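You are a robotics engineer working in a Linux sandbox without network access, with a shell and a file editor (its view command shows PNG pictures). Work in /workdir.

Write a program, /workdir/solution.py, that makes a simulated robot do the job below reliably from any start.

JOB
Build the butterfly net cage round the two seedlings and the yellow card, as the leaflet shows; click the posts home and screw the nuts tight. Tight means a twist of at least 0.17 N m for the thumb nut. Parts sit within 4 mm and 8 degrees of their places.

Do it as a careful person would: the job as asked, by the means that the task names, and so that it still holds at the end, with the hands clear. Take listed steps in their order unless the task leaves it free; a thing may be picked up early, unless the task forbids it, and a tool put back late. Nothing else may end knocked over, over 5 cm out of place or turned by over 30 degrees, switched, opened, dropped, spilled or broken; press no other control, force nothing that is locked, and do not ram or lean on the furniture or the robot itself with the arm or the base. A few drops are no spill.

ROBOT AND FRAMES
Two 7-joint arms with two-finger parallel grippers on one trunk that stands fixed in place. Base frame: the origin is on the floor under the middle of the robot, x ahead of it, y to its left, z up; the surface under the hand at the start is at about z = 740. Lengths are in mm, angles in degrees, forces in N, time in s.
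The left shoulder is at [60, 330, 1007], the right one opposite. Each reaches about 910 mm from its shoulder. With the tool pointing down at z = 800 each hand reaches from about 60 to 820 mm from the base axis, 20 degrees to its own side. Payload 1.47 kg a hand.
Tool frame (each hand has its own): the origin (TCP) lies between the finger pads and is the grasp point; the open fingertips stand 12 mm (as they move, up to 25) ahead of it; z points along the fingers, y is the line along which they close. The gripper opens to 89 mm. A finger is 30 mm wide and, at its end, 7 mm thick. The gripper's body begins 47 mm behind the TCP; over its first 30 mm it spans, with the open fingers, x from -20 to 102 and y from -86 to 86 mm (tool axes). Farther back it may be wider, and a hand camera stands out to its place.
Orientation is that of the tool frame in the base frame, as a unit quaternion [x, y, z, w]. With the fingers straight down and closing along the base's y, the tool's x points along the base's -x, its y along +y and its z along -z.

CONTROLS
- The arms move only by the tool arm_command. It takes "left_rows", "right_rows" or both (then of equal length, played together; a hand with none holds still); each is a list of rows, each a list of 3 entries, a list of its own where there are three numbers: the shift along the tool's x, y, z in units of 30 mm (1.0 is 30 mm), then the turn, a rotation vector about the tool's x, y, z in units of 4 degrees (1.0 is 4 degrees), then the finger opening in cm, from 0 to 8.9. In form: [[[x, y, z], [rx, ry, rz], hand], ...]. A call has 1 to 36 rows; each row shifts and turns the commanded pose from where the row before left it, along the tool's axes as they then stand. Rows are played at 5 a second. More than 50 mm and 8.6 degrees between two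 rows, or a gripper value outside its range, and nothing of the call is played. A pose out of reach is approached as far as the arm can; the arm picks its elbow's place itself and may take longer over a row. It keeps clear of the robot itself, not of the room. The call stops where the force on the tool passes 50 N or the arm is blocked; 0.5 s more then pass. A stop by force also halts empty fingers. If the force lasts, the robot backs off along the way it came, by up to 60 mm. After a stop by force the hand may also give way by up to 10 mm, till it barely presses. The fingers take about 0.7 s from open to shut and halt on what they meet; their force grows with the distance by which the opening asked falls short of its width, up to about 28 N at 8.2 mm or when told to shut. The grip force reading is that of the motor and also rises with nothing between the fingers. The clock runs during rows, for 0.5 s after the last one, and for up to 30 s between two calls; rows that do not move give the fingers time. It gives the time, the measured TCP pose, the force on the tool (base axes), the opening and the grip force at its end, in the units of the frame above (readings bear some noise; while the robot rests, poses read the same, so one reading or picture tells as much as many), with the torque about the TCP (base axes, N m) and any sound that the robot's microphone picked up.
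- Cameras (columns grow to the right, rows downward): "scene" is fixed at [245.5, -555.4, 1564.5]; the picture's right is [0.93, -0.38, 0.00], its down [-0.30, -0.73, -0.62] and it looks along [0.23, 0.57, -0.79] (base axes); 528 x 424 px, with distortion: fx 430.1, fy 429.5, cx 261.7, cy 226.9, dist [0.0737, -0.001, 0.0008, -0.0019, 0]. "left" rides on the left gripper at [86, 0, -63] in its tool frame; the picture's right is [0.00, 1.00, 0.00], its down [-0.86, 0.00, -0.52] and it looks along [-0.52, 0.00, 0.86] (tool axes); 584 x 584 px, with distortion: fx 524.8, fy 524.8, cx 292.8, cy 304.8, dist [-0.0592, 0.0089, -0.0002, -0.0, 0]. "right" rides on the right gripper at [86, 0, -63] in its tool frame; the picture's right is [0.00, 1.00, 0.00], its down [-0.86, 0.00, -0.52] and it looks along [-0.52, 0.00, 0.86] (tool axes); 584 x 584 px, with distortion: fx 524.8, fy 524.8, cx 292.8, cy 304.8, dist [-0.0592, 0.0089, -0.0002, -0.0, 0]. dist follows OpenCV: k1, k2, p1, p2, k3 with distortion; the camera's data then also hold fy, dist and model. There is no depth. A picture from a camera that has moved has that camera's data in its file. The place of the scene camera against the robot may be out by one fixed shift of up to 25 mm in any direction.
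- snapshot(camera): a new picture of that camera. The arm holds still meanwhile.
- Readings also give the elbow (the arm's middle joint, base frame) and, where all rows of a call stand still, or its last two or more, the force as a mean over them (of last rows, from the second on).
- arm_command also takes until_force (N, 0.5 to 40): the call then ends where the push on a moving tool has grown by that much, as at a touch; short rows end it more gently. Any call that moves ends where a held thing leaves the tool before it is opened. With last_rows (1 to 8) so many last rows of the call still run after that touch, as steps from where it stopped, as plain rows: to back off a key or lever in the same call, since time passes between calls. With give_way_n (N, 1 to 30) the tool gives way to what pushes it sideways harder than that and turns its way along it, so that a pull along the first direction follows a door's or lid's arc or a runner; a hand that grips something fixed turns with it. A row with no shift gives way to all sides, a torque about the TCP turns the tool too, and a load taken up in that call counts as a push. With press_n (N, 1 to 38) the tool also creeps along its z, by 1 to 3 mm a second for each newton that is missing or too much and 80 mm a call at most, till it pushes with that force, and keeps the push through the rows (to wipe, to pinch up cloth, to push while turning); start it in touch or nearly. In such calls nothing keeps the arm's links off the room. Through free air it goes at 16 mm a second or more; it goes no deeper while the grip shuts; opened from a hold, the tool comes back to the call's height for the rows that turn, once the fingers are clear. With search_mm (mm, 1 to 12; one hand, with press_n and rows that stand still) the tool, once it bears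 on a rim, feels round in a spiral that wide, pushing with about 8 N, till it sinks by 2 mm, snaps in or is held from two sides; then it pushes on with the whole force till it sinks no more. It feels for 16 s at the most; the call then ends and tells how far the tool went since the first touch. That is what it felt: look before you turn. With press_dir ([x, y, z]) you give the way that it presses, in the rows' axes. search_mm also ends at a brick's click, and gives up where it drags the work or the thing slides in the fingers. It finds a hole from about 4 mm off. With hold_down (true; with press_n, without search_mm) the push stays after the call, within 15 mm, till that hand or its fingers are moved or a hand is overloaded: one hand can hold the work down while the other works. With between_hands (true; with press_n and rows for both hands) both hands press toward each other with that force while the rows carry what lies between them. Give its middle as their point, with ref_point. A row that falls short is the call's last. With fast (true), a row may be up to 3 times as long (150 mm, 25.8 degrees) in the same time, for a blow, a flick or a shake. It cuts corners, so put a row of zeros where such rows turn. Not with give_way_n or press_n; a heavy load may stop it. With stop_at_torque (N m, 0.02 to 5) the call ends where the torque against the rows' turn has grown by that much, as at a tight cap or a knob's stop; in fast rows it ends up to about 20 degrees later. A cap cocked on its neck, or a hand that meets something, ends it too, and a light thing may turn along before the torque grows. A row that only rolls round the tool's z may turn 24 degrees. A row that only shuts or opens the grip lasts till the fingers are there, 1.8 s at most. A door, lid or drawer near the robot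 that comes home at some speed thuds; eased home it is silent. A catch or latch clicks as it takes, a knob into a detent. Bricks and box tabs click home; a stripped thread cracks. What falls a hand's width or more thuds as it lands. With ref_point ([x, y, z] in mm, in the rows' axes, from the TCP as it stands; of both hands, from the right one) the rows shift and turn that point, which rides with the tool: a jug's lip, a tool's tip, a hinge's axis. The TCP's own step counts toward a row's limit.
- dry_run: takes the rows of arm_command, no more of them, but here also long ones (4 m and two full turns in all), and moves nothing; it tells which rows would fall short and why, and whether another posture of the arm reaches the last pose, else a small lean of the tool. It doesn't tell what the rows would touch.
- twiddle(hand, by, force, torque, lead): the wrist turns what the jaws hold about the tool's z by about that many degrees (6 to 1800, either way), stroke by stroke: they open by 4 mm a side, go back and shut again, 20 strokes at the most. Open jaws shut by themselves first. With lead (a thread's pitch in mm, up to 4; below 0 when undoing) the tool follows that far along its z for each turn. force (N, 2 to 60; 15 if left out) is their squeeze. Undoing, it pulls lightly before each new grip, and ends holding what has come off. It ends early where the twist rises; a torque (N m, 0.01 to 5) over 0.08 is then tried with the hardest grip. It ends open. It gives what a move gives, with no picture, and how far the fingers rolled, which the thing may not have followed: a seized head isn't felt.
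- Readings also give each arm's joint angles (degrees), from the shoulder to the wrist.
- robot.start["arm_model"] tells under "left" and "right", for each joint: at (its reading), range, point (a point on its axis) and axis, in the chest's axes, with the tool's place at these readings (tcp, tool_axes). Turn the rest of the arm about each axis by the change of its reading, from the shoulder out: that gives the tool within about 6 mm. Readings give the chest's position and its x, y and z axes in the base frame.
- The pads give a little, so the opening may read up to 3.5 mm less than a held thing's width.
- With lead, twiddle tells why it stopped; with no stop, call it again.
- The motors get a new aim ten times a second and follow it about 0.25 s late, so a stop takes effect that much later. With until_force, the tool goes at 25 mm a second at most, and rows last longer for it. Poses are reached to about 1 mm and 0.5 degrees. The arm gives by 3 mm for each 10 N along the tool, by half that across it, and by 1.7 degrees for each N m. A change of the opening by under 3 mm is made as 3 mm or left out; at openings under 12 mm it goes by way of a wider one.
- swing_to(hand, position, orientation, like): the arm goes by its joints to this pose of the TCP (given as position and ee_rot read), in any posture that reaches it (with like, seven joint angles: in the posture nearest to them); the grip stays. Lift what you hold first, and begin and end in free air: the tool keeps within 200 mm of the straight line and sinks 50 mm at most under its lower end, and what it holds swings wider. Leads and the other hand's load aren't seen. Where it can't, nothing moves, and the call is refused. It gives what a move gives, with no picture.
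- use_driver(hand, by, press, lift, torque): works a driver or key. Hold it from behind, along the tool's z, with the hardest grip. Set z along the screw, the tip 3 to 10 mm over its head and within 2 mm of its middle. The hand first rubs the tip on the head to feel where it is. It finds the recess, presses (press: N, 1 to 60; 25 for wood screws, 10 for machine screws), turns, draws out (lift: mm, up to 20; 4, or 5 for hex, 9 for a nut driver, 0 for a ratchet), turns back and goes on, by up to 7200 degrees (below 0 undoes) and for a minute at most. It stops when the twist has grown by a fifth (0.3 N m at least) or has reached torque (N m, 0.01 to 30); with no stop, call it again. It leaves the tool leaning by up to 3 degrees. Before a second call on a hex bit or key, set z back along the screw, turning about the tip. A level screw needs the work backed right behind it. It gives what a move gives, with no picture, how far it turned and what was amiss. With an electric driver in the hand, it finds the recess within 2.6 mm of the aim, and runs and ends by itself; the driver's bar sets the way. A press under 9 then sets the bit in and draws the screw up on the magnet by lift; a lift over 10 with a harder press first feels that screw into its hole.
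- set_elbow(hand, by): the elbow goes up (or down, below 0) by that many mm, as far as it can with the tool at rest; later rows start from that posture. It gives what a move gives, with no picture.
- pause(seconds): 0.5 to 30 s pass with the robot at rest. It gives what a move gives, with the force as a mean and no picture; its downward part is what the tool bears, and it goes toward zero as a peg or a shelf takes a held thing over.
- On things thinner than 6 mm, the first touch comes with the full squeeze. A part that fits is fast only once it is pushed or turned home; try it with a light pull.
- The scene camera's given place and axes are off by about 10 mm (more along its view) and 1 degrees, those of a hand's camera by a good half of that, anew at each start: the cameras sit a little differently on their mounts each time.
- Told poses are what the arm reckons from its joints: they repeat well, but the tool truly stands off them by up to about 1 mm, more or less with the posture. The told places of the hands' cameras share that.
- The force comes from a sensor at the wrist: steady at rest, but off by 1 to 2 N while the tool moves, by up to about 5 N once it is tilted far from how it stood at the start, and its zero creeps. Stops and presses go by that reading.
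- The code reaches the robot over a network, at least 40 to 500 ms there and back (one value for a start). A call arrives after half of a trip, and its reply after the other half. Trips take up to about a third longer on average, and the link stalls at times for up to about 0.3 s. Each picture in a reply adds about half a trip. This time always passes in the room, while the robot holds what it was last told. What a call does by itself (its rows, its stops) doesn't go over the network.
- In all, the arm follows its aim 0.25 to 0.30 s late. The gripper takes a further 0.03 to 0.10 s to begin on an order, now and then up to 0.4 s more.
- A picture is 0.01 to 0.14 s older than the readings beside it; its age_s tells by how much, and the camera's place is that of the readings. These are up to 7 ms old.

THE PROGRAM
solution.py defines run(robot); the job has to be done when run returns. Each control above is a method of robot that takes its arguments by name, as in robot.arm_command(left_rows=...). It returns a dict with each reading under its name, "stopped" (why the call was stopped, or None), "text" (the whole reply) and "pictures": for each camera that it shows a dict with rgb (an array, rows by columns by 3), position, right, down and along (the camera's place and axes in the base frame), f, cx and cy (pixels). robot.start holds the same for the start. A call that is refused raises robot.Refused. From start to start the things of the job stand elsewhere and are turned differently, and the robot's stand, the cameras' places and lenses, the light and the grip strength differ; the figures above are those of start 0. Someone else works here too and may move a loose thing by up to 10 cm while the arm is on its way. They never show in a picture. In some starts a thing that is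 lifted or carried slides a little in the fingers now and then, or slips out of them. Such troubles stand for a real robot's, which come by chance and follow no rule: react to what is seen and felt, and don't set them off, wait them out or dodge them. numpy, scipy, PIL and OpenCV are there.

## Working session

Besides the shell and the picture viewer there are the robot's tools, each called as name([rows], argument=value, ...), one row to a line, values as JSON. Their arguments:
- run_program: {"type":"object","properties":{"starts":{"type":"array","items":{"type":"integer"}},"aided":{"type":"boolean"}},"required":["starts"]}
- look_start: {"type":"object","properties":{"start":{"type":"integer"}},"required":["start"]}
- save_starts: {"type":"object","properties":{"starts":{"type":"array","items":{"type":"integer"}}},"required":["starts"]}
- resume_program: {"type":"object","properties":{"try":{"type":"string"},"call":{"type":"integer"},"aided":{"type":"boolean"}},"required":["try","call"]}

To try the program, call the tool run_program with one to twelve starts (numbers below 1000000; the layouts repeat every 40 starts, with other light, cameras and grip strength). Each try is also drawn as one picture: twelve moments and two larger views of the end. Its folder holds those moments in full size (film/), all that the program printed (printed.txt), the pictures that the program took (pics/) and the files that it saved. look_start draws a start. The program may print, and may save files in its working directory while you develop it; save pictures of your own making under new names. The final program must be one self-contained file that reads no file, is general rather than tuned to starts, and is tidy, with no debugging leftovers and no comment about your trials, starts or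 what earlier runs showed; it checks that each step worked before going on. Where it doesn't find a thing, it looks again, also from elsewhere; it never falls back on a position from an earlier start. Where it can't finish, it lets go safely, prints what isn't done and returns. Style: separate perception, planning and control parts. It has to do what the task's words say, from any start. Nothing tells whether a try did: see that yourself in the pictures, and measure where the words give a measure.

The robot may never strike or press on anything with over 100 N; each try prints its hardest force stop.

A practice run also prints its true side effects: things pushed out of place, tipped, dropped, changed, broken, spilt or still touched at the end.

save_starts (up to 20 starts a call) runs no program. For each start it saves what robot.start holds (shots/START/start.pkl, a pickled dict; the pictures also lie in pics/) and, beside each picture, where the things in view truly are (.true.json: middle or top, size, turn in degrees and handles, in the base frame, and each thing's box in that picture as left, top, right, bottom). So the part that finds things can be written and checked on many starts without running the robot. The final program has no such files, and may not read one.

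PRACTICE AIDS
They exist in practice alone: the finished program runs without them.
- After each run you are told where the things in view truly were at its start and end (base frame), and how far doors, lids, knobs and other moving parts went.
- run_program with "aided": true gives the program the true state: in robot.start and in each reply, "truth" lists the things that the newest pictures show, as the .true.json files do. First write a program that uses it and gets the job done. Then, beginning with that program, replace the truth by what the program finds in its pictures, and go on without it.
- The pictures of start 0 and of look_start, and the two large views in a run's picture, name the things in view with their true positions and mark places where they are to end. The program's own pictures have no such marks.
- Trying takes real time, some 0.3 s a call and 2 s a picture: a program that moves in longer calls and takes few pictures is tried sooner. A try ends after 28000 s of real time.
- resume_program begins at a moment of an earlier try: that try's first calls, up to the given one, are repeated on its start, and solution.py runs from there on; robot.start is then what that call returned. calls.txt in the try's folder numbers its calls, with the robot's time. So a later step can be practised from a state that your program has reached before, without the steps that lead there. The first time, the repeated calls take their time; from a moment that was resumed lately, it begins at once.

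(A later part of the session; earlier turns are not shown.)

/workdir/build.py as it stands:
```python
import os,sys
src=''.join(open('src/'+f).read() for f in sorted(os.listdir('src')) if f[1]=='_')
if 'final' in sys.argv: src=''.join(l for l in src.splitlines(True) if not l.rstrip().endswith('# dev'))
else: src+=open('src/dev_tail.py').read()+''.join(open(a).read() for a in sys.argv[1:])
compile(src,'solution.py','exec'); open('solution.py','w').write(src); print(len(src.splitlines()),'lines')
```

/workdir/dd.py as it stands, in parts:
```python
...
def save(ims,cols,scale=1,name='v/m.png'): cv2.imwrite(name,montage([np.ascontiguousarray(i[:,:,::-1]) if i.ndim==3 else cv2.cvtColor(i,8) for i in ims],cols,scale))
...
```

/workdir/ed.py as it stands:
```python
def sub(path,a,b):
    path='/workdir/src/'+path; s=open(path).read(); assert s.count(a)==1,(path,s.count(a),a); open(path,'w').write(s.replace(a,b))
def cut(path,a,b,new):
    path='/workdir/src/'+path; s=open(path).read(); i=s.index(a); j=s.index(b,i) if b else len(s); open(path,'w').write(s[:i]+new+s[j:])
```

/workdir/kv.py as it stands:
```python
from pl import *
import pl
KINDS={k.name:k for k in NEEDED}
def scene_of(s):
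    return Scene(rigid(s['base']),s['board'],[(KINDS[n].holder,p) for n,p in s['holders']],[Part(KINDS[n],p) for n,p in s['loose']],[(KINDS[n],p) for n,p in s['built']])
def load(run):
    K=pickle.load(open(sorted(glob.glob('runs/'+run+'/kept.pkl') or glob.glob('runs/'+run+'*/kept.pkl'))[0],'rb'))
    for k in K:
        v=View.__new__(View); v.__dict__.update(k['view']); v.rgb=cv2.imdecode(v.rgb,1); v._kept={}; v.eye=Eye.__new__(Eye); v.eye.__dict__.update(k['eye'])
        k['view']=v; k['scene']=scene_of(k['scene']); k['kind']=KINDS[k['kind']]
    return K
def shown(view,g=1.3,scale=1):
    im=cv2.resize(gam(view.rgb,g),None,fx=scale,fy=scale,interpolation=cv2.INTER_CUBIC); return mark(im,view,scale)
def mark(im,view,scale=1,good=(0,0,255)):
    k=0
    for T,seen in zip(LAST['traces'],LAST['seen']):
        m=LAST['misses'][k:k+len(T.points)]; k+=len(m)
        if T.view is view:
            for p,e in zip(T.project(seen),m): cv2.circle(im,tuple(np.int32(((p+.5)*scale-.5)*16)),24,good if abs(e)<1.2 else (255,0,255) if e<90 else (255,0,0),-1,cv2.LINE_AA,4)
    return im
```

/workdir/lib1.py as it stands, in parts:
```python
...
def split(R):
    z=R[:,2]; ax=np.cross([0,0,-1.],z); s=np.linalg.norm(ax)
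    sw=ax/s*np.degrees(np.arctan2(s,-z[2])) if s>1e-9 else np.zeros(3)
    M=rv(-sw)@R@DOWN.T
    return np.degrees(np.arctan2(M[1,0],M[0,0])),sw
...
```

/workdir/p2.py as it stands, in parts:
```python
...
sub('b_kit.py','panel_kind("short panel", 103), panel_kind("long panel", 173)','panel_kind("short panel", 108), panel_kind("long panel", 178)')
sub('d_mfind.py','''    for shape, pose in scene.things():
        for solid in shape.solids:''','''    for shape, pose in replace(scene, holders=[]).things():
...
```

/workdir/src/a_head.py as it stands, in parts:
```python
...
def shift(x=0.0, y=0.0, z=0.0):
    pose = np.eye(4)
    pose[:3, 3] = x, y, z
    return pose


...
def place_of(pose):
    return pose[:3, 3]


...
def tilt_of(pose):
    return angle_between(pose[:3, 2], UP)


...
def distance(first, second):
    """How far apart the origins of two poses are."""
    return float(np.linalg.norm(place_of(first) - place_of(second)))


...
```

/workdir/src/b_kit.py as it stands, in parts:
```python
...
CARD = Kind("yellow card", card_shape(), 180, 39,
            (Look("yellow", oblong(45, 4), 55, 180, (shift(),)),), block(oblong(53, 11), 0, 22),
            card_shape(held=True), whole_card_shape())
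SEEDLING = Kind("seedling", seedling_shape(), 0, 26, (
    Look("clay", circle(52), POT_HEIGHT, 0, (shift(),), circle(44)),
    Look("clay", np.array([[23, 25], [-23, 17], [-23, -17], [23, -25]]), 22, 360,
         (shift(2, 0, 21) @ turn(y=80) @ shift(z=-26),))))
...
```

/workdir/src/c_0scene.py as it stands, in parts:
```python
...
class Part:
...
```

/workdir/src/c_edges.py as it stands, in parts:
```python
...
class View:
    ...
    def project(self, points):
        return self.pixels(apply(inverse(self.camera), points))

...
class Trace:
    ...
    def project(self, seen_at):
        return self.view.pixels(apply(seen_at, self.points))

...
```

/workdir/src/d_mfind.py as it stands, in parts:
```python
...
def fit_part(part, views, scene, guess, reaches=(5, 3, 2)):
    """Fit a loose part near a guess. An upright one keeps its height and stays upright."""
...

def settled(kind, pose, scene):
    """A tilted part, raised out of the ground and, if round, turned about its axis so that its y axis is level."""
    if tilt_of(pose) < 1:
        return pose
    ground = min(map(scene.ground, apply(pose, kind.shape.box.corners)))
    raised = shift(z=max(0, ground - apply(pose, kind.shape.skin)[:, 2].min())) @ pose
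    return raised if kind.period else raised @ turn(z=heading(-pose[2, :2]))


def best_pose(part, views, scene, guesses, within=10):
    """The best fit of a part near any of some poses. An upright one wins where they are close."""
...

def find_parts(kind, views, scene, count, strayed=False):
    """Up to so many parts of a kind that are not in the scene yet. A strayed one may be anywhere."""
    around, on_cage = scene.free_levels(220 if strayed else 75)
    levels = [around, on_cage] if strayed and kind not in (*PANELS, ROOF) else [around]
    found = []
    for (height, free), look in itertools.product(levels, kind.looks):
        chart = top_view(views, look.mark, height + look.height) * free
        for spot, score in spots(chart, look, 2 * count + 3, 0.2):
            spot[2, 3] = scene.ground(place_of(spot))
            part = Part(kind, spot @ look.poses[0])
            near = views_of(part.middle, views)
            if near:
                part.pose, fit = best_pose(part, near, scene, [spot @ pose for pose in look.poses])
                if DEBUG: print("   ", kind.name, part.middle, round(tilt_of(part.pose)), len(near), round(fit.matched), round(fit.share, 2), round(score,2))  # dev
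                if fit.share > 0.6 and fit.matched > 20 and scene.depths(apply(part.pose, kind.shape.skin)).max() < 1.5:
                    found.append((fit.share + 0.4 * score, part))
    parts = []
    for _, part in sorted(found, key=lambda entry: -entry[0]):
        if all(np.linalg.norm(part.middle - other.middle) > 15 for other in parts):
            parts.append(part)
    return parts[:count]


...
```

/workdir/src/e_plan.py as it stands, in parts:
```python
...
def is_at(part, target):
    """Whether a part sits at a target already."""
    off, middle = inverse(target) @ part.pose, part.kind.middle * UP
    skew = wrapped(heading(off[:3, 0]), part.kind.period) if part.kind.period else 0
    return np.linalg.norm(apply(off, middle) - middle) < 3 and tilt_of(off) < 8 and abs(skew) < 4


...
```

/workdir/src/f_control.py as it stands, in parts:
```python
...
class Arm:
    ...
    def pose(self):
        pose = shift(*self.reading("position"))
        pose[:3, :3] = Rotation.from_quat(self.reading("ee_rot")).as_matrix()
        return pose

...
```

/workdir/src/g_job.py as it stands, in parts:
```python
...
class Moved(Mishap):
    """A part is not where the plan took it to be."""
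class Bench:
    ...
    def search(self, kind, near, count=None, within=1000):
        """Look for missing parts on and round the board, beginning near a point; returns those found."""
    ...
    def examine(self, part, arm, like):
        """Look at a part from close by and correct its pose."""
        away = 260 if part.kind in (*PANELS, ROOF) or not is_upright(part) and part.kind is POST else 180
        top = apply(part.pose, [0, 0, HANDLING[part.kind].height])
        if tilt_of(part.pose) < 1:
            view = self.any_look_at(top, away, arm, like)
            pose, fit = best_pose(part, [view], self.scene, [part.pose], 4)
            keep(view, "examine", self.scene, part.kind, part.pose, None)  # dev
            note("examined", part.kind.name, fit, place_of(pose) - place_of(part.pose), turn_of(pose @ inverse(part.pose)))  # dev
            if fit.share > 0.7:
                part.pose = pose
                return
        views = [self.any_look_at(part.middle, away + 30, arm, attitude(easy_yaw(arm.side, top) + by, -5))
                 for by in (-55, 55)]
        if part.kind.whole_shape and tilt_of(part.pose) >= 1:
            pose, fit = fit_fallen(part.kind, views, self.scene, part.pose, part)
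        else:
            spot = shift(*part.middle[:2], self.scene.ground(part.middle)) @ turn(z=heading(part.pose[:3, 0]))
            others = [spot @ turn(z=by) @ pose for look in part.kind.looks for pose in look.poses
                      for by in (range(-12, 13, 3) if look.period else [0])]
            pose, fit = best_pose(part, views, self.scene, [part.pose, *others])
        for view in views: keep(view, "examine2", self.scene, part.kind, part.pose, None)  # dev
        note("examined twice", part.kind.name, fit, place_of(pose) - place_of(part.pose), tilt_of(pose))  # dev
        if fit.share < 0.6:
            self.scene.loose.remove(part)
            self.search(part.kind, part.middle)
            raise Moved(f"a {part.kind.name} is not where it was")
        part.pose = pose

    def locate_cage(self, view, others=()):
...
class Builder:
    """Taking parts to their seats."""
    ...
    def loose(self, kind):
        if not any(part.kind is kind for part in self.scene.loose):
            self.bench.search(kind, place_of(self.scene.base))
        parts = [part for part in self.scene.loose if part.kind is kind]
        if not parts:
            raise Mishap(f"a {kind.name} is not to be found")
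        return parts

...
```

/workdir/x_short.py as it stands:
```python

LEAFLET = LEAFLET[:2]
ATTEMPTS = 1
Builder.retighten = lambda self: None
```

```bash
cd /workdir; for s in 357 375 351; do echo == $s; grep -h "calibrated\|examined\|take \|found seed\|seated\|looked\|held" runs/063_start$s/log.txt | cut -c1-170; done; cat > t70.py <<'E'
from kv import *
ims=[]
for run in ('063_start357','063_start375','063_start351'):
    K=[k for k in load(run) if k['tag']=='examine' and k['kind'] is SEEDLING][:2]
    for k in K:
        sc=k['scene']; part=min([p for p in sc.loose if p.kind is SEEDLING],key=lambda p:distance(p.pose,k['held']))
        v=k['view']; pose,fit=best_pose(part,[v],sc,[part.pose],4)
        T=min([t for t in k['truth'] if 'seedl' in t['name']],key=lambda t:np.hypot(*(np.array(t['centre'][:2])-pose[:2,3])))
        print(run,round(fit.share,2),place_of(pose).round(1),T['centre'],v.eye.white.round())
        c=np.int32(v.project(part.middle)); im=shown(v,1.3,2.5)
        x,y=np.int32(c*2.5); ims.append(im[max(y-300,0):y+300,max(x-300,0):x+300])
save(ims,3)
E
python3 t70.py
```

```text
== 357
#24 t32 calibrated right 1.00 0.97 [614.7 -70.4 767.9] [ 4.4 -7.   6.7]
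#63 t80 calibrated left 0.99 0.98 [613.9 -70.2 766.1] [-1.   4.8 -0.4]
#84 t105 found seedling [420.1 153.  774.1] 0
#84 t105 found seedling [552.2  95.3 774.1] 0
#86 t119 take yellow card right 0.30 [ 589.9 -435.1  809. ] 90.12 [ 0. -0.  0.]
#91 t127 examined yellow card [1.00 0.89/39] [0.  1.1 0. ] [ 0.   0.  -0.2]
#108 t151 held [1.00 0.79/18] [ 0.3 -0.1  0.2] [-0.  -0.3  0. ] 2.70
#122 t171 seated yellow card [0.98 0.90/53] [-0.1  0.2 -0.1] [-3.2 -0.2  0.1]
#123 t171 take seedling right -0.20 [552.2  95.3 798.2] -135.00 [ 0. -0.  0.]
#128 t183 examined seedling [0.69 0.65/28] [-0.6 -1.4  0. ] [0. 0. 0.]
#138 t198 examined twice seedling [0.37 0.34/29] [-0.6  0.2  0. ] 0.00
#159 t232 looked round [552.2  95.3 768.1] 4 None
#159 t232 found seedling [567.9 158.4 774.1] 0
#161 t246 take seedling right -0.20 [420.1 153.  798.2] -120.00 [ 0. -0.  0.]
#169 t269 examined seedling [0.57 0.50/23] [ 0.  -0.8  0. ] [0. 0. 0.]
#179 t284 examined twice seedling [0.42 0.38/42] [-33.5  10.6  16.9] 83.12
#200 t315 looked round [420.1 153.  768.1] 4 None
#200 t315 found seedling [419.8 153.  774.1] 0
#202 t327 take seedling right -0.20 [419.8 153.  798.2] -120.00 [ 0. -0.  0.]
#207 t337 examined seedling [0.56 0.51/23] [ 0.3 -1.1  0. ] [0. 0. 0.]
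#217 t352 examined twice seedling [0.36 0.23/29] [ -3.9   0.3 -10. ] 0.00
#238 t383 looked round [419.8 153.  758.1] 4 None
#238 t383 found seedling [420.3 153.5 774.1] 0
== 375
#24 t29 calibrated right 0.89 0.98 [464.1  80.  768. ] [ 3.   2.3 -4.8]
#63 t70 calibrated left 0.97 1.00 [464.1  80.1 767. ] [-3.2 -0.2  7.8]
#84 t91 found seedling [331.5 106.9 775. ] 0
#84 t91 found seedling [389.4 270.5 775. ] 0
#86 t103 take yellow card right 0.40 [ 438.7 -285.   809.9] -90.08 [ 0. -0.  0.]
#91 t111 examined yellow card [0.95 0.89/48] [ 0.5 -1.1  0. ] [ 0.  0. -0.]
#104 t132 held [0.91 0.70/19] [ 0.2 -0.   0.1] [-0.1 -0.2  0. ] 2.90
#113 t147    reply arm_command None stopped in row 2 (right hand): it sank and bears again, or is held from two sides; the commanded pose is now the measured one
#121 t155 seated yellow card [1.00 0.90/52] [ 0.1 -0.1  0.3] [0.3 0.  0. ]
#123 t168 take seedling left -0.20 [389.4 270.5 799. ] 165.00 [ 0. -0.  0.]
#128 t174 examined seedling [0.79 0.66/32] [-1.2 -0.1  0. ] [0. 0. 0.]
#150 t201 held [0.75 0.60/23] [ 0.3 -0.  -0. ] [-0.  -0.4  0. ] 49.10
#165 t219 seated seedling [0.69 0.57/19] [ 0.1 -0.2  0.1] [-0. -0. -0.]
#167 t229 take seedling right -0.30 [331.5 106.9 799. ] -120.00 [ 0. -0.  0.]
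#172 t237 examined seedling [0.63 0.56/26] [ 0.3 -0.7  0. ] [0. 0. 0.]
#182 t251 examined twice seedling [0.62 0.55/50] [ 0.6 -0.3  0. ] 0.00
#197 t273 held [0.85 0.71/35] [-0.3  0.   1.3] [ 0.  -0.3  0. ] 49.10
#213 t293 seated seedling [0.67 0.38/17] [ 0.4 -0.3  0.4] [0.2 0.3 0. ]
== 351
#24 t37 calibrated right 1.00 0.99 [663.6  30.2 767.1] [ 2.9 -4.2  6.7]
#63 t93 calibrated left 0.99 1.00 [664.   30.1 767. ] [ 7.9 -6.7 -5.8]
#84 t121 found seedling [607.8 217.3 775. ] 0
#84 t121 found seedling [518.9 360.1 775. ] 0
#86 t135 take yellow card right 0.70 [ 638.9 -336.9  810.1] 90.15 [-8. -0.  0.]
#91 t144 examined yellow card [1.00 0.89/39] [0.1 0.2 0. ] [ 0.   0.  -0.2]
#106 t170 held [1.00 0.84/20] [-0.2  0.  -0.5] [ 0.1 -0.2  0. ] 2.90
#117 t189 seated yellow card [1.00 0.90/47] [0.2 0.1 0.1] [-0.1  0.3  0.1]
#119 t200 take seedling left 0.10 [607.1 217.4 799. ] 165.00 [-2.1 -7.7  0. ]
#124 t209 examined seedling [0.72 0.55/27] [-0.3  0.1  0. ] [0. 0. 0.]
#137 t231 held [0.87 0.75/27] [-0.1  0.   0.2] [ 0.  -0.3 -0. ] 49.10
#153 t255 seated seedling [0.78 0.56/27] [-0.4 -0.3  1.6] [ 0.3 -0.4  0. ]
#154 t255 take seedling left 0.10 [518.9 360.1 799. ] 180.00 [ 0. -0.  0.]
#159 t265 examined seedling [0.82 0.62/34] [-1. -0.  0.] [0. 0. 0.]
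#181 t300 held [0.92 0.81/32] [0.6 0.2 0.5] [ 0.1 -0.9  0. ] 49.10
#197 t324 seated seedling [0.76 0.55/23] [-0.2 -0.4  0.6] [ 0.1  0.1 -0. ]
063_start357 0.69 [551.6  94.  748.1] [552.0, 95.0, 794.0] [158. 109.  66.]
063_start357 0.57 [420.1 152.1 748.1] [420.0, 154.0, 794.0] [158. 109.  66.]
063_start375 0.79 [388.3 270.4 749. ] [389.0, 270.0, 794.0] [209. 174. 118.]
063_start375 0.63 [331.8 106.2 749. ] [332.0, 107.0, 794.0] [180. 144.  93.]
063_start351 0.72 [607.5 217.4 749. ] [608.0, 217.0, 794.0] [184. 142.  90.]
063_start351 0.82 [517.9 360.1 749. ] [519.0, 360.0, 794.0] [184. 142.  90.]
```

View /workdir/v/m.png

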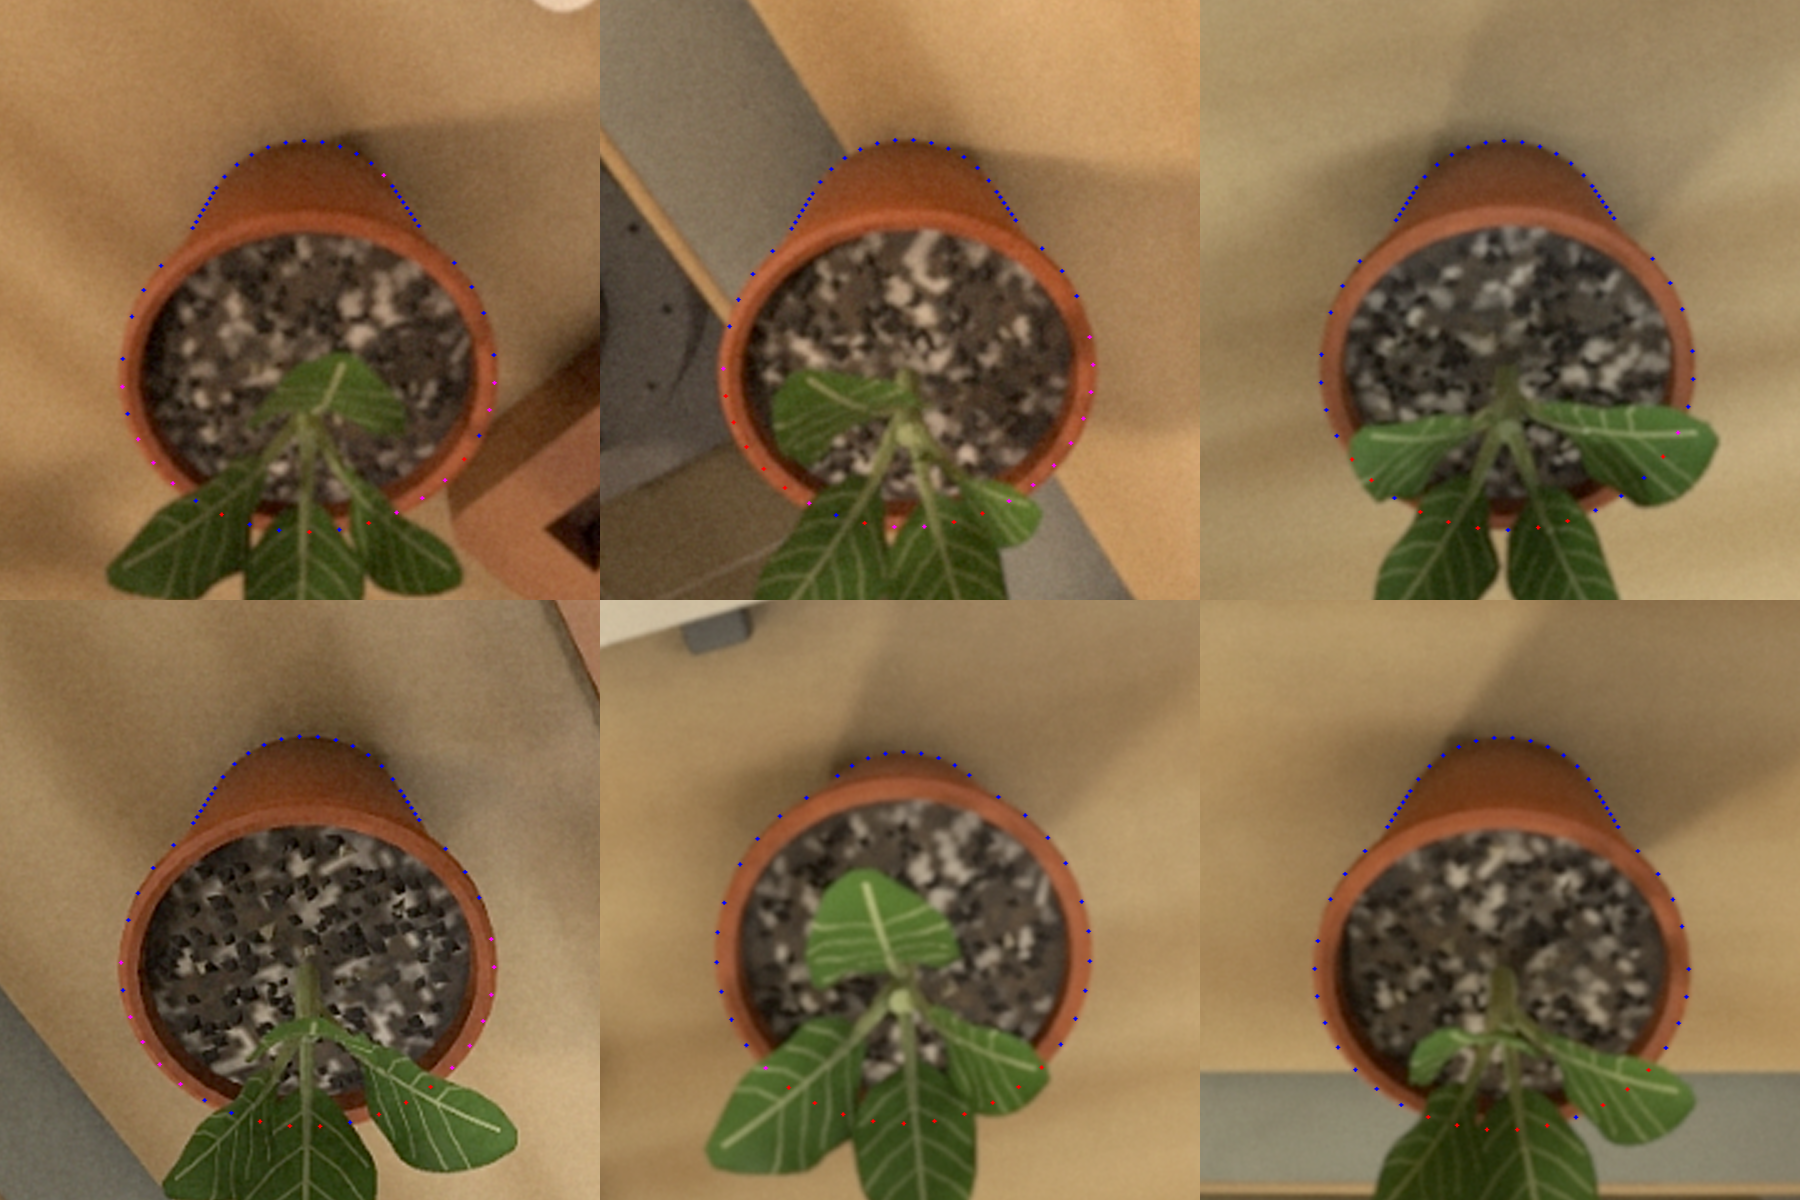

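```bash
cd /workdir; cp -r src src_bak9; grep -n "fit_part(\|best_pose(" src/*.py | cut -c1-170; grep -n "^def is_at" -A10 src/*.py | cut -d- -f3-; grep -n "^class Part" -B1 -A12 src/*.py | cut -d- -f3-; python3 - <<'E'
from ed import sub
sub('d_mfind.py','''def settled(kind, pose, scene):''','''def allow_for_height(part, views, scene, pose, fit):
    """Better a poor fit of an upright part, as each camera sees the board at a slightly different height."""
    if tilt_of(pose) < 1 and fit.share < 0.75:
        for rise in (-2.0, -1.0, 1.0, 2.0):
            other, other_fit = fit_part(part, views, scene, shift(z=rise) @ pose)
            if other_fit.share > fit.share + 0.05:
                return allow_for_height(part, views, scene, other, other_fit)
    return pose, fit


def settled(kind, pose, scene):''')
s=open('src/d_mfind.py').read()
a=s.index('    if tilt_of(pose) < 1 and fit.share < 0.75:'); b=s.index('def settled')
s=s[:a]+'''    results = [(pose, fit)]
    if tilt_of(pose) < 1 and fit.share < 0.7:
        for rise in (-2.0, -1.0, 1.0, 2.0):
            raised, raised_fit = fit_part(part, views, scene, shift(z=rise) @ pose)
            results.append((shift(z=-rise) @ raised, raised_fit))
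    return max(results, key=lambda result: result[1].share)


'''+s[b:]
open('src/d_mfind.py','w').write(s)
E
python3 build.py x_short.py; head -12 pl.py; cat > t71.py <<'E'
from kv import *
for run in ('063_start357','063_start375','063_start351'):
    K=[k for k in load(run) if k['tag'].startswith('examine')]
    groups={}
    for k in K: groups.setdefault(k['call'],[]).append(k)
    for call,G in groups.items():
        k=G[0]; sc=k['scene']; part=min([p for p in sc.loose if p.kind is k['kind']],key=lambda p:distance(p.pose,k['held']))
        V=[g['view'] for g in G]; pose,fit=best_pose(part,V,sc,[part.pose],4)
        p2,f2=allow_for_height(part,V,sc,pose,fit)
        T=min([t for t in k['truth'] if k['kind'].name.split()[-1] in t['name']],key=lambda t:np.hypot(*(np.array(t['centre'][:2])-pose[:2,3])))
        # the same with the part assumed 25 mm from where it is
        wrong=[]
        for d in ((25,0),(0,25),(-18,-18),(10,0),(0,-10)):
            q=Part(part.kind,shift(*d)@part.pose); s2=replace(sc,loose=[o for o in sc.loose if o is not part]+[q])
            p3,f3=allow_for_height(q,V,s2,*best_pose(q,V,s2,[q.pose],4)); wrong.append('%.2f/%.0f'%(f3.share,distance(p3,p2)))
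        print(run,call,k['kind'].name,len(V),'%.2f -> %.2f'%(fit.share,f2.share),place_of(pose).round(1),place_of(p2).round(1),T['centre'][:2],*wrong)
E
python3 t71.py
```

```text
src/d_mfind.py:47:def fit_part(part, views, scene, guess, reaches=(5, 3, 2)):
src/d_mfind.py:65:def best_pose(part, views, scene, guesses, within=10):
src/d_mfind.py:72:            pose, fit = fit_part(part, views, scene, guess)
src/d_mfind.py:75:                pose, fit = fit_part(part, views, scene, *likeliest(part.kind.shape, views, [pose], lengthwise, 1))
src/d_mfind.py:94:                part.pose, fit = best_pose(part, near, scene, [spot @ pose for pose in look.poses])
src/g_job.py:193:            pose, fit = best_pose(part, [view], self.scene, [part.pose], 4)
src/g_job.py:207:            pose, fit = best_pose(part, views, self.scene, [part.pose, *others])
src/e_plan.py:460:def is_at(part, target):
    """Whether a part sits at a target already."""
    off, middle = inverse(target) @ part.pose, part.kind.middle * UP
    skew = wrapped(heading(off[:3, 0]), part.kind.period) if part.kind.period else 0
    return np.linalg.norm(apply(off, middle) - middle) < 3 and tilt_of(off) < 8 and abs(skew) < 4


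def stroke_plans(scene, seat):
    """Ways to turn a nut: the arm, the grasp at the start of a stroke and its angle; best first."""
    how, found = HANDLING[NUT], []
    heights = Heights.of(replace(scene, built=[entry for entry in scene.built if distance(entry[1], seat) > 15]))
@dataclass(eq=False)
src/c_0scene.py:34:class Part:
    kind: Kind
    pose: np.ndarray

    @property
    def middle(self):
        return apply(self.pose, [0, 0, self.kind.middle])


@dataclass
class Scene:
    base: np.ndarray
    board: np.ndarray = None                        # the corners of its top
2603 lines
import pickle,glob,sys
src=''.join(open('src/'+f).read() for f in sorted(__import__('os').listdir('src')) if f[1]=='_')
DEBUG=False
exec(compile(src,'built','exec'))
from dd import *
np.set_printoptions(precision=2,suppress=True,linewidth=200)
def views(d):
    eyes={}
    for v in d['views']:
        if v['hand'] not in eyes: eyes[v['hand']]=Eye(v['pic'],v['tool'])
    out=[]
    for v in d['views']:
063_start357 91 yellow card 1 1.00 -> 1.00 [ 589.9 -434.   748.1] [ 589.9 -434.   748.1] [589.0, -435.0] 0.43/24 0.70/19 0.33/28 0.38/8 0.76/16
063_start357 128 seedling 1 0.69 -> 0.86 [551.6  94.  748.1] [552.2  94.5 748.1] [552.0, 95.0] 0.27/25 0.31/23 0.30/23 0.24/12 0.28/14
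063_start357 138 seedling 2 0.37 -> 0.49 [551.6  95.6 748.1] [551.9  95.4 748.1] [568.0, 159.0] 0.17/23 0.22/27 0.21/25 0.17/13 0.20/7
063_start357 169 seedling 1 0.57 -> 0.80 [420.1 152.1 748.1] [420.5 152.7 748.1] [420.0, 154.0] 0.24/24 0.32/29 0.29/26 0.26/6 0.76/0
063_start357 179 seedling 2 0.38 -> 0.72 [419.5 153.1 748.1] [420.7 152.9 748.1] [420.0, 154.0] 0.25/22 0.22/29 0.20/24 0.28/6 0.27/4
063_start357 207 seedling 1 0.56 -> 0.80 [420.1 151.9 748.1] [420.4 152.5 748.1] [420.0, 154.0] 0.28/20 0.39/28 0.28/30 0.33/6 0.38/5
063_start357 217 seedling 2 0.31 -> 0.73 [420.2 152.6 748.1] [420.6 152.9 748.1] [420.0, 154.0] 0.25/23 0.20/28 0.22/23 0.28/6 0.25/8
063_start375 91 yellow card 1 0.95 -> 0.95 [ 439.2 -286.1  749. ] [ 439.2 -286.1  749. ] [439.0, -285.0] 0.31/20 0.71/22 0.27/25 0.27/7 0.83/5
063_start375 128 seedling 1 0.79 -> 0.79 [388.3 270.4 749. ] [388.3 270.4 749. ] [389.0, 270.0] 0.13/24 0.07/23 0.22/22 0.13/10 0.14/14
063_start375 172 seedling 1 0.63 -> 0.86 [331.8 106.2 749. ] [332.  106.5 749. ] [332.0, 107.0] 0.18/24 0.18/22 0.22/25 0.26/6 0.21/10
063_start375 182 seedling 2 0.62 -> 0.81 [332.1 106.6 749. ] [332.2 106.8 749. ] [332.0, 107.0] 0.17/24 0.23/23 0.23/18 0.25/6 0.26/6
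063_start351 91 yellow card 1 1.00 -> 1.00 [ 639.1 -334.4  749. ] [ 639.1 -334.4  749. ] [639.0, -335.0] 0.26/22 0.58/20 0.19/26 0.26/5 0.76/13
063_start351 124 seedling 1 0.72 -> 0.72 [607.5 217.4 749. ] [607.5 217.4 749. ] [608.0, 217.0] 0.14/20 0.19/28 0.16/29 0.12/12 0.10/6
063_start351 159 seedling 1 0.82 -> 0.82 [517.9 360.1 749. ] [517.9 360.1 749. ] [519.0, 360.0] 0.13/30 0.13/22 0.16/23 0.10/17 0.13/10
```

```bash
cd /workdir; python3 - <<'E'
s=open('src/d_mfind.py').read()
a=s.index('def allow_for_height'); b=s.index('def settled')
s=s[:a]+s[b:]
s=s.replace('def find_parts(','''def close_up_pose(part, views, scene, guesses, within=10):
    """The best pose from close by. There, a pot's fit is spoilt if the board's height is off by a mm or two."""
    results = [best_pose(part, views, scene, guesses, within)]
    pose, fit = results[0]
    if part.kind is SEEDLING and tilt_of(pose) < 1 and fit.share < 0.75:
        for rise in (-2.0, -1.0, 1.0, 2.0):
            raised, fit = fit_part(part, views, scene, shift(z=rise) @ pose)
            results.append((shift(z=-rise) @ raised, fit))
    return max(results, key=lambda result: result[1].share)


def find_parts(''')
open('src/d_mfind.py','w').write(s)
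from ed import sub
sub('g_job.py','pose, fit = best_pose(part, [view], self.scene, [part.pose], 4)','pose, fit = close_up_pose(part, [view], self.scene, [part.pose], 4)')
sub('g_job.py','pose, fit = best_pose(part, views, self.scene, [part.pose, *others])','pose, fit = close_up_pose(part, views, self.scene, [part.pose, *others])')
sub('g_job.py','''        if fit.share < 0.6:
            self.scene.loose.remove(part)
            self.search(part.kind, part.middle)
            raise Moved(f"a {part.kind.name} is not where it was")
        part.pose = pose
''','''        part.pose = pose if fit.share >= 0.6 else self.find_again(part)

    def find_again(self, part):
        """Search afresh for a part that does not show well from close by; returns its pose if it has not moved."""
        self.scene.loose.remove(part)
        for found in self.search(part.kind, part.middle):
            if is_at(found, part.pose):
                self.scene.loose[self.scene.loose.index(found)] = part
                return found.pose
        raise Moved(f"a {part.kind.name} is not where it was")
''')
E
cat > x_short.py <<'E'

LEAFLET = LEAFLET[:2]
Builder.retighten = lambda self: None
E
cat > x_short2.py <<'E'

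_close = close_up_pose
def close_up_pose(part, views, scene, guesses, within=10):
    pose, fit = _close(part, views, scene, guesses, within)
    if part.kind is CARD: fit.matched = 0       # exercises find_again
    return pose, fit
E
python3 build.py x_short.py x_short2.py
```

```text
2614 lines
```

run_program(starts=[357,375,351,349], aided=true)

```text
start 357: the program ran to its end; ended at 510 s after 191 calls; force stops 0; side effects: none; picture: runs/064_start357/film.png
truly, at the start (base frame, mm): yellow pest card middle [589.0, -435.0, 789.0], turned -90.0 degrees; cauliflower seedling middle [552.0, 95.0, 794.0], turned 18.0 degrees; cauliflower seedling middle [420.0, 154.0, 794.0], turned 66.0 degrees; long net panel middle [729.0, -340.0, 799.0], turned -90.0 degrees; long net panel middle [674.0, -340.0, 799.0], turned -90.0 degrees; short net panel middle [619.0, -305.0, 799.0], turned -90.0 degrees; short net panel middle [564.0, -305.0, 799.0], turned -90.0 degrees; net roof middle [679.0, 205.0, 771.0], turned -90.0 degrees; corner post middle [479.0, -240.0, 814.0], turned -90.0 degrees; corner post middle [479.0, -305.0, 814.0], turned -90.0 degrees; corner post middle [479.0, -370.0, 814.0], turned -90.0 degrees; corner post middle [479.0, -435.0, 814.0], turned -90.0 degrees; thumb nut middle [408.0, 39.0, 750.0], turned 29.0 degrees; thumb nut middle [449.0, 333.0, 757.0], turned -79.0 degrees; thumb nut middle [457.0, 49.0, 757.0], turned 20.0 degrees; thumb nut middle [409.0, 257.0, 750.0], turned -89.0 degrees
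truly, at the end (base frame, mm): yellow pest card middle [589.0, -435.0, 789.0], turned -90.0 degrees; cauliflower seedling middle [552.0, 95.0, 794.0], turned 18.0 degrees; cauliflower seedling middle [420.0, 154.0, 794.0], turned 66.0 degrees; long net panel middle [729.0, -340.0, 799.0], turned -90.0 degrees; long net panel middle [674.0, -340.0, 799.0], turned -90.0 degrees; short net panel middle [619.0, -305.0, 799.0], turned -90.0 degrees; short net panel middle [564.0, -305.0, 799.0], turned -90.0 degrees; net roof middle [679.0, 205.0, 771.0], turned -90.0 degrees; corner post middle [479.0, -240.0, 814.0], turned -90.0 degrees; corner post middle [479.0, -305.0, 814.0], turned -90.0 degrees; corner post middle [479.0, -370.0, 814.0], turned -90.0 degrees; corner post middle [479.0, -435.0, 814.0], turned -90.0 degrees; thumb nut middle [408.0, 39.0, 750.0], turned 29.0 degrees; thumb nut middle [449.0, 333.0, 757.0], turned -79.0 degrees; thumb nut middle [457.0, 49.0, 757.0], turned 20.0 degrees; thumb nut middle [409.0, 257.0, 750.0], turned -89.0 degrees
Planning again: a yellow card is not where it was.
Trying again: no yellow card can be got at.
Trying again: no yellow card can be got at.
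Trying again: no yellow card can be got at.
Trying again: no yellow card can be got at.
Trying again: no yellow card can be got at.
Trying again: no yellow card can be got at.
Giving up: a step does not succeed.
Not done: 1 x yellow card, 2 x seedling, 4 x corner post, 2 x short panel, 2 x long panel, 1 x roof, 4 x thumb nut, the last tightening of the nuts.

start 375: the program ran to its end; ended at 318 s after 227 calls; force stops 0; side effects: none; picture: runs/064_start375/film.png
truly, at the start (base frame, mm): yellow pest card middle [439.0, -285.0, 789.0], turned -90.0 degrees; cauliflower seedling middle [389.0, 270.0, 794.0], turned -90.0 degrees; cauliflower seedling middle [332.0, 107.0, 794.0], turned -141.0 degrees; long net panel middle [579.0, -190.0, 799.0], turned -90.0 degrees; long net panel middle [524.0, -190.0, 799.0], turned -90.0 degrees; short net panel middle [469.0, -155.0, 799.0], turned -90.0 degrees; short net panel middle [414.0, -155.0, 799.0], turned -90.0 degrees; net roof middle [529.0, 355.0, 771.0], turned -90.0 degrees; corner post middle [329.0, -90.0, 814.0], turned -90.0 degrees; corner post middle [329.0, -155.0, 814.0], turned -90.0 degrees; corner post middle [329.0, -220.0, 814.0], turned -90.0 degrees; corner post middle [329.0, -285.0, 814.0], turned -90.0 degrees; thumb nut middle [293.0, -4.0, 757.0], turned 145.0 degrees; thumb nut middle [258.0, 216.0, 750.0], turned 106.0 degrees; thumb nut middle [283.0, 390.0, 757.0], turned -14.0 degrees; thumb nut middle [316.0, 476.0, 757.0], turned 40.0 degrees
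truly, at the end (base frame, mm): yellow pest card middle [463.0, 81.0, 794.0], turned 180.0 degrees; cauliflower seedling middle [464.0, 32.0, 799.0], turned -135.0 degrees; cauliflower seedling middle [464.0, 126.0, 799.0], turned -126.0 degrees; long net panel middle [579.0, -190.0, 799.0], turned -90.0 degrees; long net panel middle [524.0, -190.0, 799.0], turned -90.0 degrees; short net panel middle [469.0, -155.0, 799.0], turned -90.0 degrees; short net panel middle [414.0, -155.0, 799.0], turned -90.0 degrees; net roof middle [529.0, 355.0, 771.0], turned -90.0 degrees; corner post middle [329.0, -90.0, 814.0], turned -90.0 degrees; corner post middle [329.0, -155.0, 814.0], turned -90.0 degrees; corner post middle [329.0, -220.0, 814.0], turned -90.0 degrees; corner post middle [329.0, -285.0, 814.0], turned -90.0 degrees; thumb nut middle [293.0, -4.0, 757.0], turned 145.0 degrees; thumb nut middle [258.0, 216.0, 750.0], turned 106.0 degrees; thumb nut middle [283.0, 390.0, 757.0], turned -14.0 degrees; thumb nut middle [316.0, 476.0, 757.0], turned 40.0 degrees
Not done: 4 x corner post, 2 x short panel, 2 x long panel, 1 x roof, 4 x thumb nut.

start 351: the program ran to its end; ended at 415 s after 241 calls; force stops 0; side effects: none; picture: runs/064_start351/film.png
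truly, at the start (base frame, mm): yellow pest card middle [639.0, -335.0, 789.0], turned -90.0 degrees; cauliflower seedling middle [608.0, 217.0, 794.0], turned -26.0 degrees; cauliflower seedling middle [519.0, 360.0, 794.0], turned 176.0 degrees; long net panel middle [779.0, -240.0, 799.0], turned -90.0 degrees; long net panel middle [724.0, -240.0, 799.0], turned -90.0 degrees; short net panel middle [669.0, -205.0, 799.0], turned -90.0 degrees; short net panel middle [614.0, -205.0, 799.0], turned -90.0 degrees; net roof middle [729.0, 305.0, 771.0], turned -90.0 degrees; corner post middle [529.0, -140.0, 814.0], turned -90.0 degrees; corner post middle [529.0, -205.0, 814.0], turned -90.0 degrees; corner post middle [529.0, -270.0, 814.0], turned -90.0 degrees; corner post middle [529.0, -335.0, 814.0], turned -90.0 degrees; thumb nut middle [519.0, 98.0, 757.0], turned -4.0 degrees; thumb nut middle [577.0, 419.0, 757.0], turned 80.0 degrees; thumb nut middle [473.0, 224.0, 757.0], turned 102.0 degrees; thumb nut middle [532.0, 468.0, 752.0], turned 12.0 degrees
truly, at the end (base frame, mm): yellow pest card middle [664.0, 30.0, 794.0], turned 0.0 degrees; cauliflower seedling middle [664.0, -17.0, 799.0], turned -86.0 degrees; cauliflower seedling middle [664.0, 77.0, 799.0], turned -124.0 degrees; long net panel middle [779.0, -240.0, 799.0], turned -90.0 degrees; long net panel middle [724.0, -240.0, 799.0], turned -90.0 degrees; short net panel middle [669.0, -205.0, 799.0], turned -90.0 degrees; short net panel middle [614.0, -205.0, 799.0], turned -90.0 degrees; net roof middle [729.0, 305.0, 771.0], turned -90.0 degrees; corner post middle [529.0, -140.0, 814.0], turned -90.0 degrees; corner post middle [529.0, -205.0, 814.0], turned -90.0 degrees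; corner post middle [529.0, -270.0, 814.0], turned -90.0 degrees; corner post middle [529.0, -335.0, 814.0], turned -90.0 degrees; thumb nut middle [519.0, 98.0, 757.0], turned -4.0 degrees; thumb nut middle [577.0, 419.0, 757.0], turned 80.0 degrees; thumb nut middle [473.0, 224.0, 757.0], turned 102.0 degrees; thumb nut middle [532.0, 468.0, 752.0], turned 12.0 degrees
Not done: 4 x corner post, 2 x short panel, 2 x long panel, 1 x roof, 4 x thumb nut.

start 349: the program ran to its end; ended at 475 s after 268 calls; force stops 0; side effects: none; picture: runs/064_start349/film.png
truly, at the start (base frame, mm): yellow pest card middle [489.0, -385.0, 789.0], turned -90.0 degrees; cauliflower seedling middle [439.0, 170.0, 794.0], turned -90.0 degrees; cauliflower seedling middle [335.0, 465.0, 764.0], turned -3.0 degrees; long net panel middle [629.0, -290.0, 799.0], turned -90.0 degrees; long net panel middle [574.0, -290.0, 799.0], turned -90.0 degrees; short net panel middle [519.0, -255.0, 799.0], turned -90.0 degrees; short net panel middle [464.0, -255.0, 799.0], turned -90.0 degrees; net roof middle [579.0, 255.0, 771.0], turned -90.0 degrees; corner post middle [379.0, -190.0, 814.0], turned -90.0 degrees; corner post middle [379.0, -255.0, 814.0], turned -90.0 degrees; corner post middle [379.0, -320.0, 814.0], turned -90.0 degrees; corner post middle [379.0, -385.0, 814.0], turned -90.0 degrees; thumb nut middle [322.0, 171.0, 757.0], turned -80.0 degrees; thumb nut middle [333.0, 49.0, 757.0], turned 94.0 degrees; thumb nut middle [461.0, 382.0, 757.0], turned 55.0 degrees; thumb nut middle [332.0, 296.0, 757.0], turned -107.0 degrees
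truly, at the end (base frame, mm): yellow pest card middle [513.0, -22.0, 794.0], turned 0.0 degrees; cauliflower seedling middle [514.0, 27.0, 799.0], turned -90.0 degrees; cauliflower seedling middle [514.0, -67.0, 799.0], turned 125.0 degrees; long net panel middle [629.0, -290.0, 799.0], turned -90.0 degrees; long net panel middle [574.0, -290.0, 799.0], turned -90.0 degrees; short net panel middle [519.0, -255.0, 799.0], turned -90.0 degrees; short net panel middle [464.0, -255.0, 799.0], turned -90.0 degrees; net roof middle [579.0, 255.0, 771.0], turned -90.0 degrees; corner post middle [379.0, -190.0, 814.0], turned -90.0 degrees; corner post middle [379.0, -255.0, 814.0], turned -90.0 degrees; corner post middle [379.0, -320.0, 814.0], turned -90.0 degrees; corner post middle [379.0, -385.0, 814.0], turned -90.0 degrees; thumb nut middle [322.0, 171.0, 757.0], turned -80.0 degrees; thumb nut middle [333.0, 49.0, 757.0], turned 94.0 degrees; thumb nut middle [461.0, 382.0, 757.0], turned 55.0 degrees; thumb nut middle [332.0, 296.0, 757.0], turned -108.0 degrees
Not done: 4 x corner post, 2 x short panel, 2 x long panel, 1 x roof, 4 x thumb nut.
```

```bash
cd /workdir && ls && cat runs/064_start357/log.txt | tail -60; cat runs/064_start357/printed.txt | tail -30
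```

```text
__pycache__
build.py
cal_all.py
cals.pkl
dd.py
dev.py
dl.py
dm.py
ed.py
f.py
fallen.pkl
kv.py
lib0.py
lib1.py
log.txt
mc.py
mkres.py
mont.py
o.txt
o1.txt
o2.txt
p1.py
p2.py
p3.py
p4.py
p5.py
pics
pl.py
reach.py
runs
seg.py
shots
sm.py
sol_049.py
sol_056.py
sol_062.py
solution.py
src
src_bak1
src_bak2
src_bak3
src_bak4
src_bak5
src_bak6
src_bak7
src_bak8
src_bak9
start0
t1.py
t10.py
t11.py
t12.py
t13.py
t14.py
t15.py
t16.py
t17.py
t18.py
t19.py
t2.py
t20.py
t21.py
t22.py
t23.py
t24.py
t25.py
t26.py
t27.py
t28.py
t29.py
t3.py
t30.py
t31.py
t32.py
t33.py
t34.py
t35.py
t36.py
t37.py
t38.py
t39.py
t4.py
t40.py
t41.py
t42.py
t43.py
t44.py
t45.py
t46.py
t47.py
t48.py
t49.py
t5.py
t50.py
t51.py
t52.py
t53.py
t54.py
t55.py
t56.py
t57.py
t58.py
t59.py
t6.py
t60.py
t61.py
t62.py
t63.py
t64.py
t65.py
t66.py
t67.py
t68.py
t69.py
t7.py
t70.py
t71.py
t8.py
t9.py
tab.py
tab2.py
ts.py
v
v.png
x1.py
x_b1.py
x_b2.py
x_b3.py
x_b4.py
x_cfg.py
x_couple.py
x_curve.py
x_data.py
x_drop.py
x_e1.py
x_e2.py
x_hook.py
x_insp.py
x_meas.py
x_near.py
x_shallow.py
x_short.py
x_short2.py
x_tw.py
x_tw2.py
#1 t4 swung [-19.  -34.   -0.8 117.2  -0.5  96.6   0.2]
#2 t8 swung [-23.9 -30.2  -3.5 114.8  -1.7  95.2  -7. ]
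#24 t32 calibrated right 1.00 0.97 [614.7 -70.3 767.9] [ 4.4 -7.   6.7]
#63 t80 calibrated left 0.99 0.99 [613.9 -70.  766.2] [-1.   4.8 -0.4]
#84 t105 found roof [678.9 204.9 758.2] 0
#84 t105 found long panel [ 675.3 -340.2  797.7] 0
#84 t105 found long panel [ 730.5 -339.5  797.7] 0
#84 t105 found short panel [ 564.8 -304.7  797.7] 0
#84 t105 found short panel [ 620.1 -304.9  797.7] 0
#84 t105 found yellow card [ 589.8 -435.1  787.2] 0
#84 t105 found corner post [ 479.8 -434.7  811.2] 0
#84 t105 found corner post [ 479.8 -369.8  811.2] 0
#84 t105 found corner post [ 479.8 -304.7  811.2] 0
#84 t105 found corner post [ 480.  -239.8  811.2] 0
#84 t105 found seedling [420.  153.  774.2] 0
#84 t105 found seedling [552.3  95.4 774.2] 0
#84 t105 found thumb nut [408.6 256.4 749.3] 23
#84 t105 found thumb nut [457.3  49.1 757.2] 0
#84 t105 found thumb nut [408.   39.4 749.4] 24
#84 t105 found thumb nut [449.3 333.1 757.2] 0
#86 t119 take yellow card right 0.30 [ 589.8 -435.1  809.1] 90.10 [ 0. -0.  0.]
#91 t127 examined yellow card [0.00 0.89/0] [-0.   0.9  0. ] [ 0.   0.  -0.2]
#101 t140 examined twice yellow card [0.00 0.56/0] [-0.9  0.8  0. ] 0.00
#121 t167 looked round [ 589.8 -435.1  768.2] 4 [0.87 0.81/76]
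#121 t167 found yellow card [ 590.3 -434.8  789.8] 179
#121 t167 MOVED a yellow card is not where it was
#131 t204 examined twice yellow card [0.83 0.73/47] [-0.6 -0.  -0.9] 179.72
#131 t204 MISHAP no yellow card can be got at
#142 t258 examined twice yellow card [0.85 0.74/48] [ 0.1 -0.  -0.2] 179.64
#142 t258 MISHAP no yellow card can be got at
#153 t312 examined twice yellow card [0.84 0.74/47] [-0.   0.   0.1] 179.85
#153 t312 MISHAP no yellow card can be got at
#155 t338 swung right [-18.9 -33.8  -0.9 117.   -0.5  96.8   0.5]
#165 t369 examined twice yellow card [0.85 0.75/48] [0.1 0.  0.2] 179.61
#165 t369 MISHAP no yellow card can be got at
#176 t423 examined twice yellow card [0.84 0.73/48] [-0.   0.3 -0.3] 179.32
#176 t423 MISHAP no yellow card can be got at
#180 t467 UNWIND right [-132.  -36.  110.  104.   34.   63.   33.] 0
#182 t474 unwound [-15.   5.   4.  89.  -0.  86.   0.]
#190 t489 examined twice yellow card [0.84 0.73/48] [-0.1 -0.3  0.5] 179.57
#190 t489 MISHAP no yellow card can be got at
Planning again: a yellow card is not where it was.
Trying again: no yellow card can be got at.
Trying again: no yellow card can be got at.
Trying again: no yellow card can be got at.
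Trying again: no yellow card can be got at.
Trying again: no yellow card can be got at.
Trying again: no yellow card can be got at.
Giving up: a step does not succeed.
Not done: 1 x yellow card, 2 x seedling, 4 x corner post, 2 x short panel, 2 x long panel, 1 x roof, 4 x thumb nut, the last tightening of the nuts.
```

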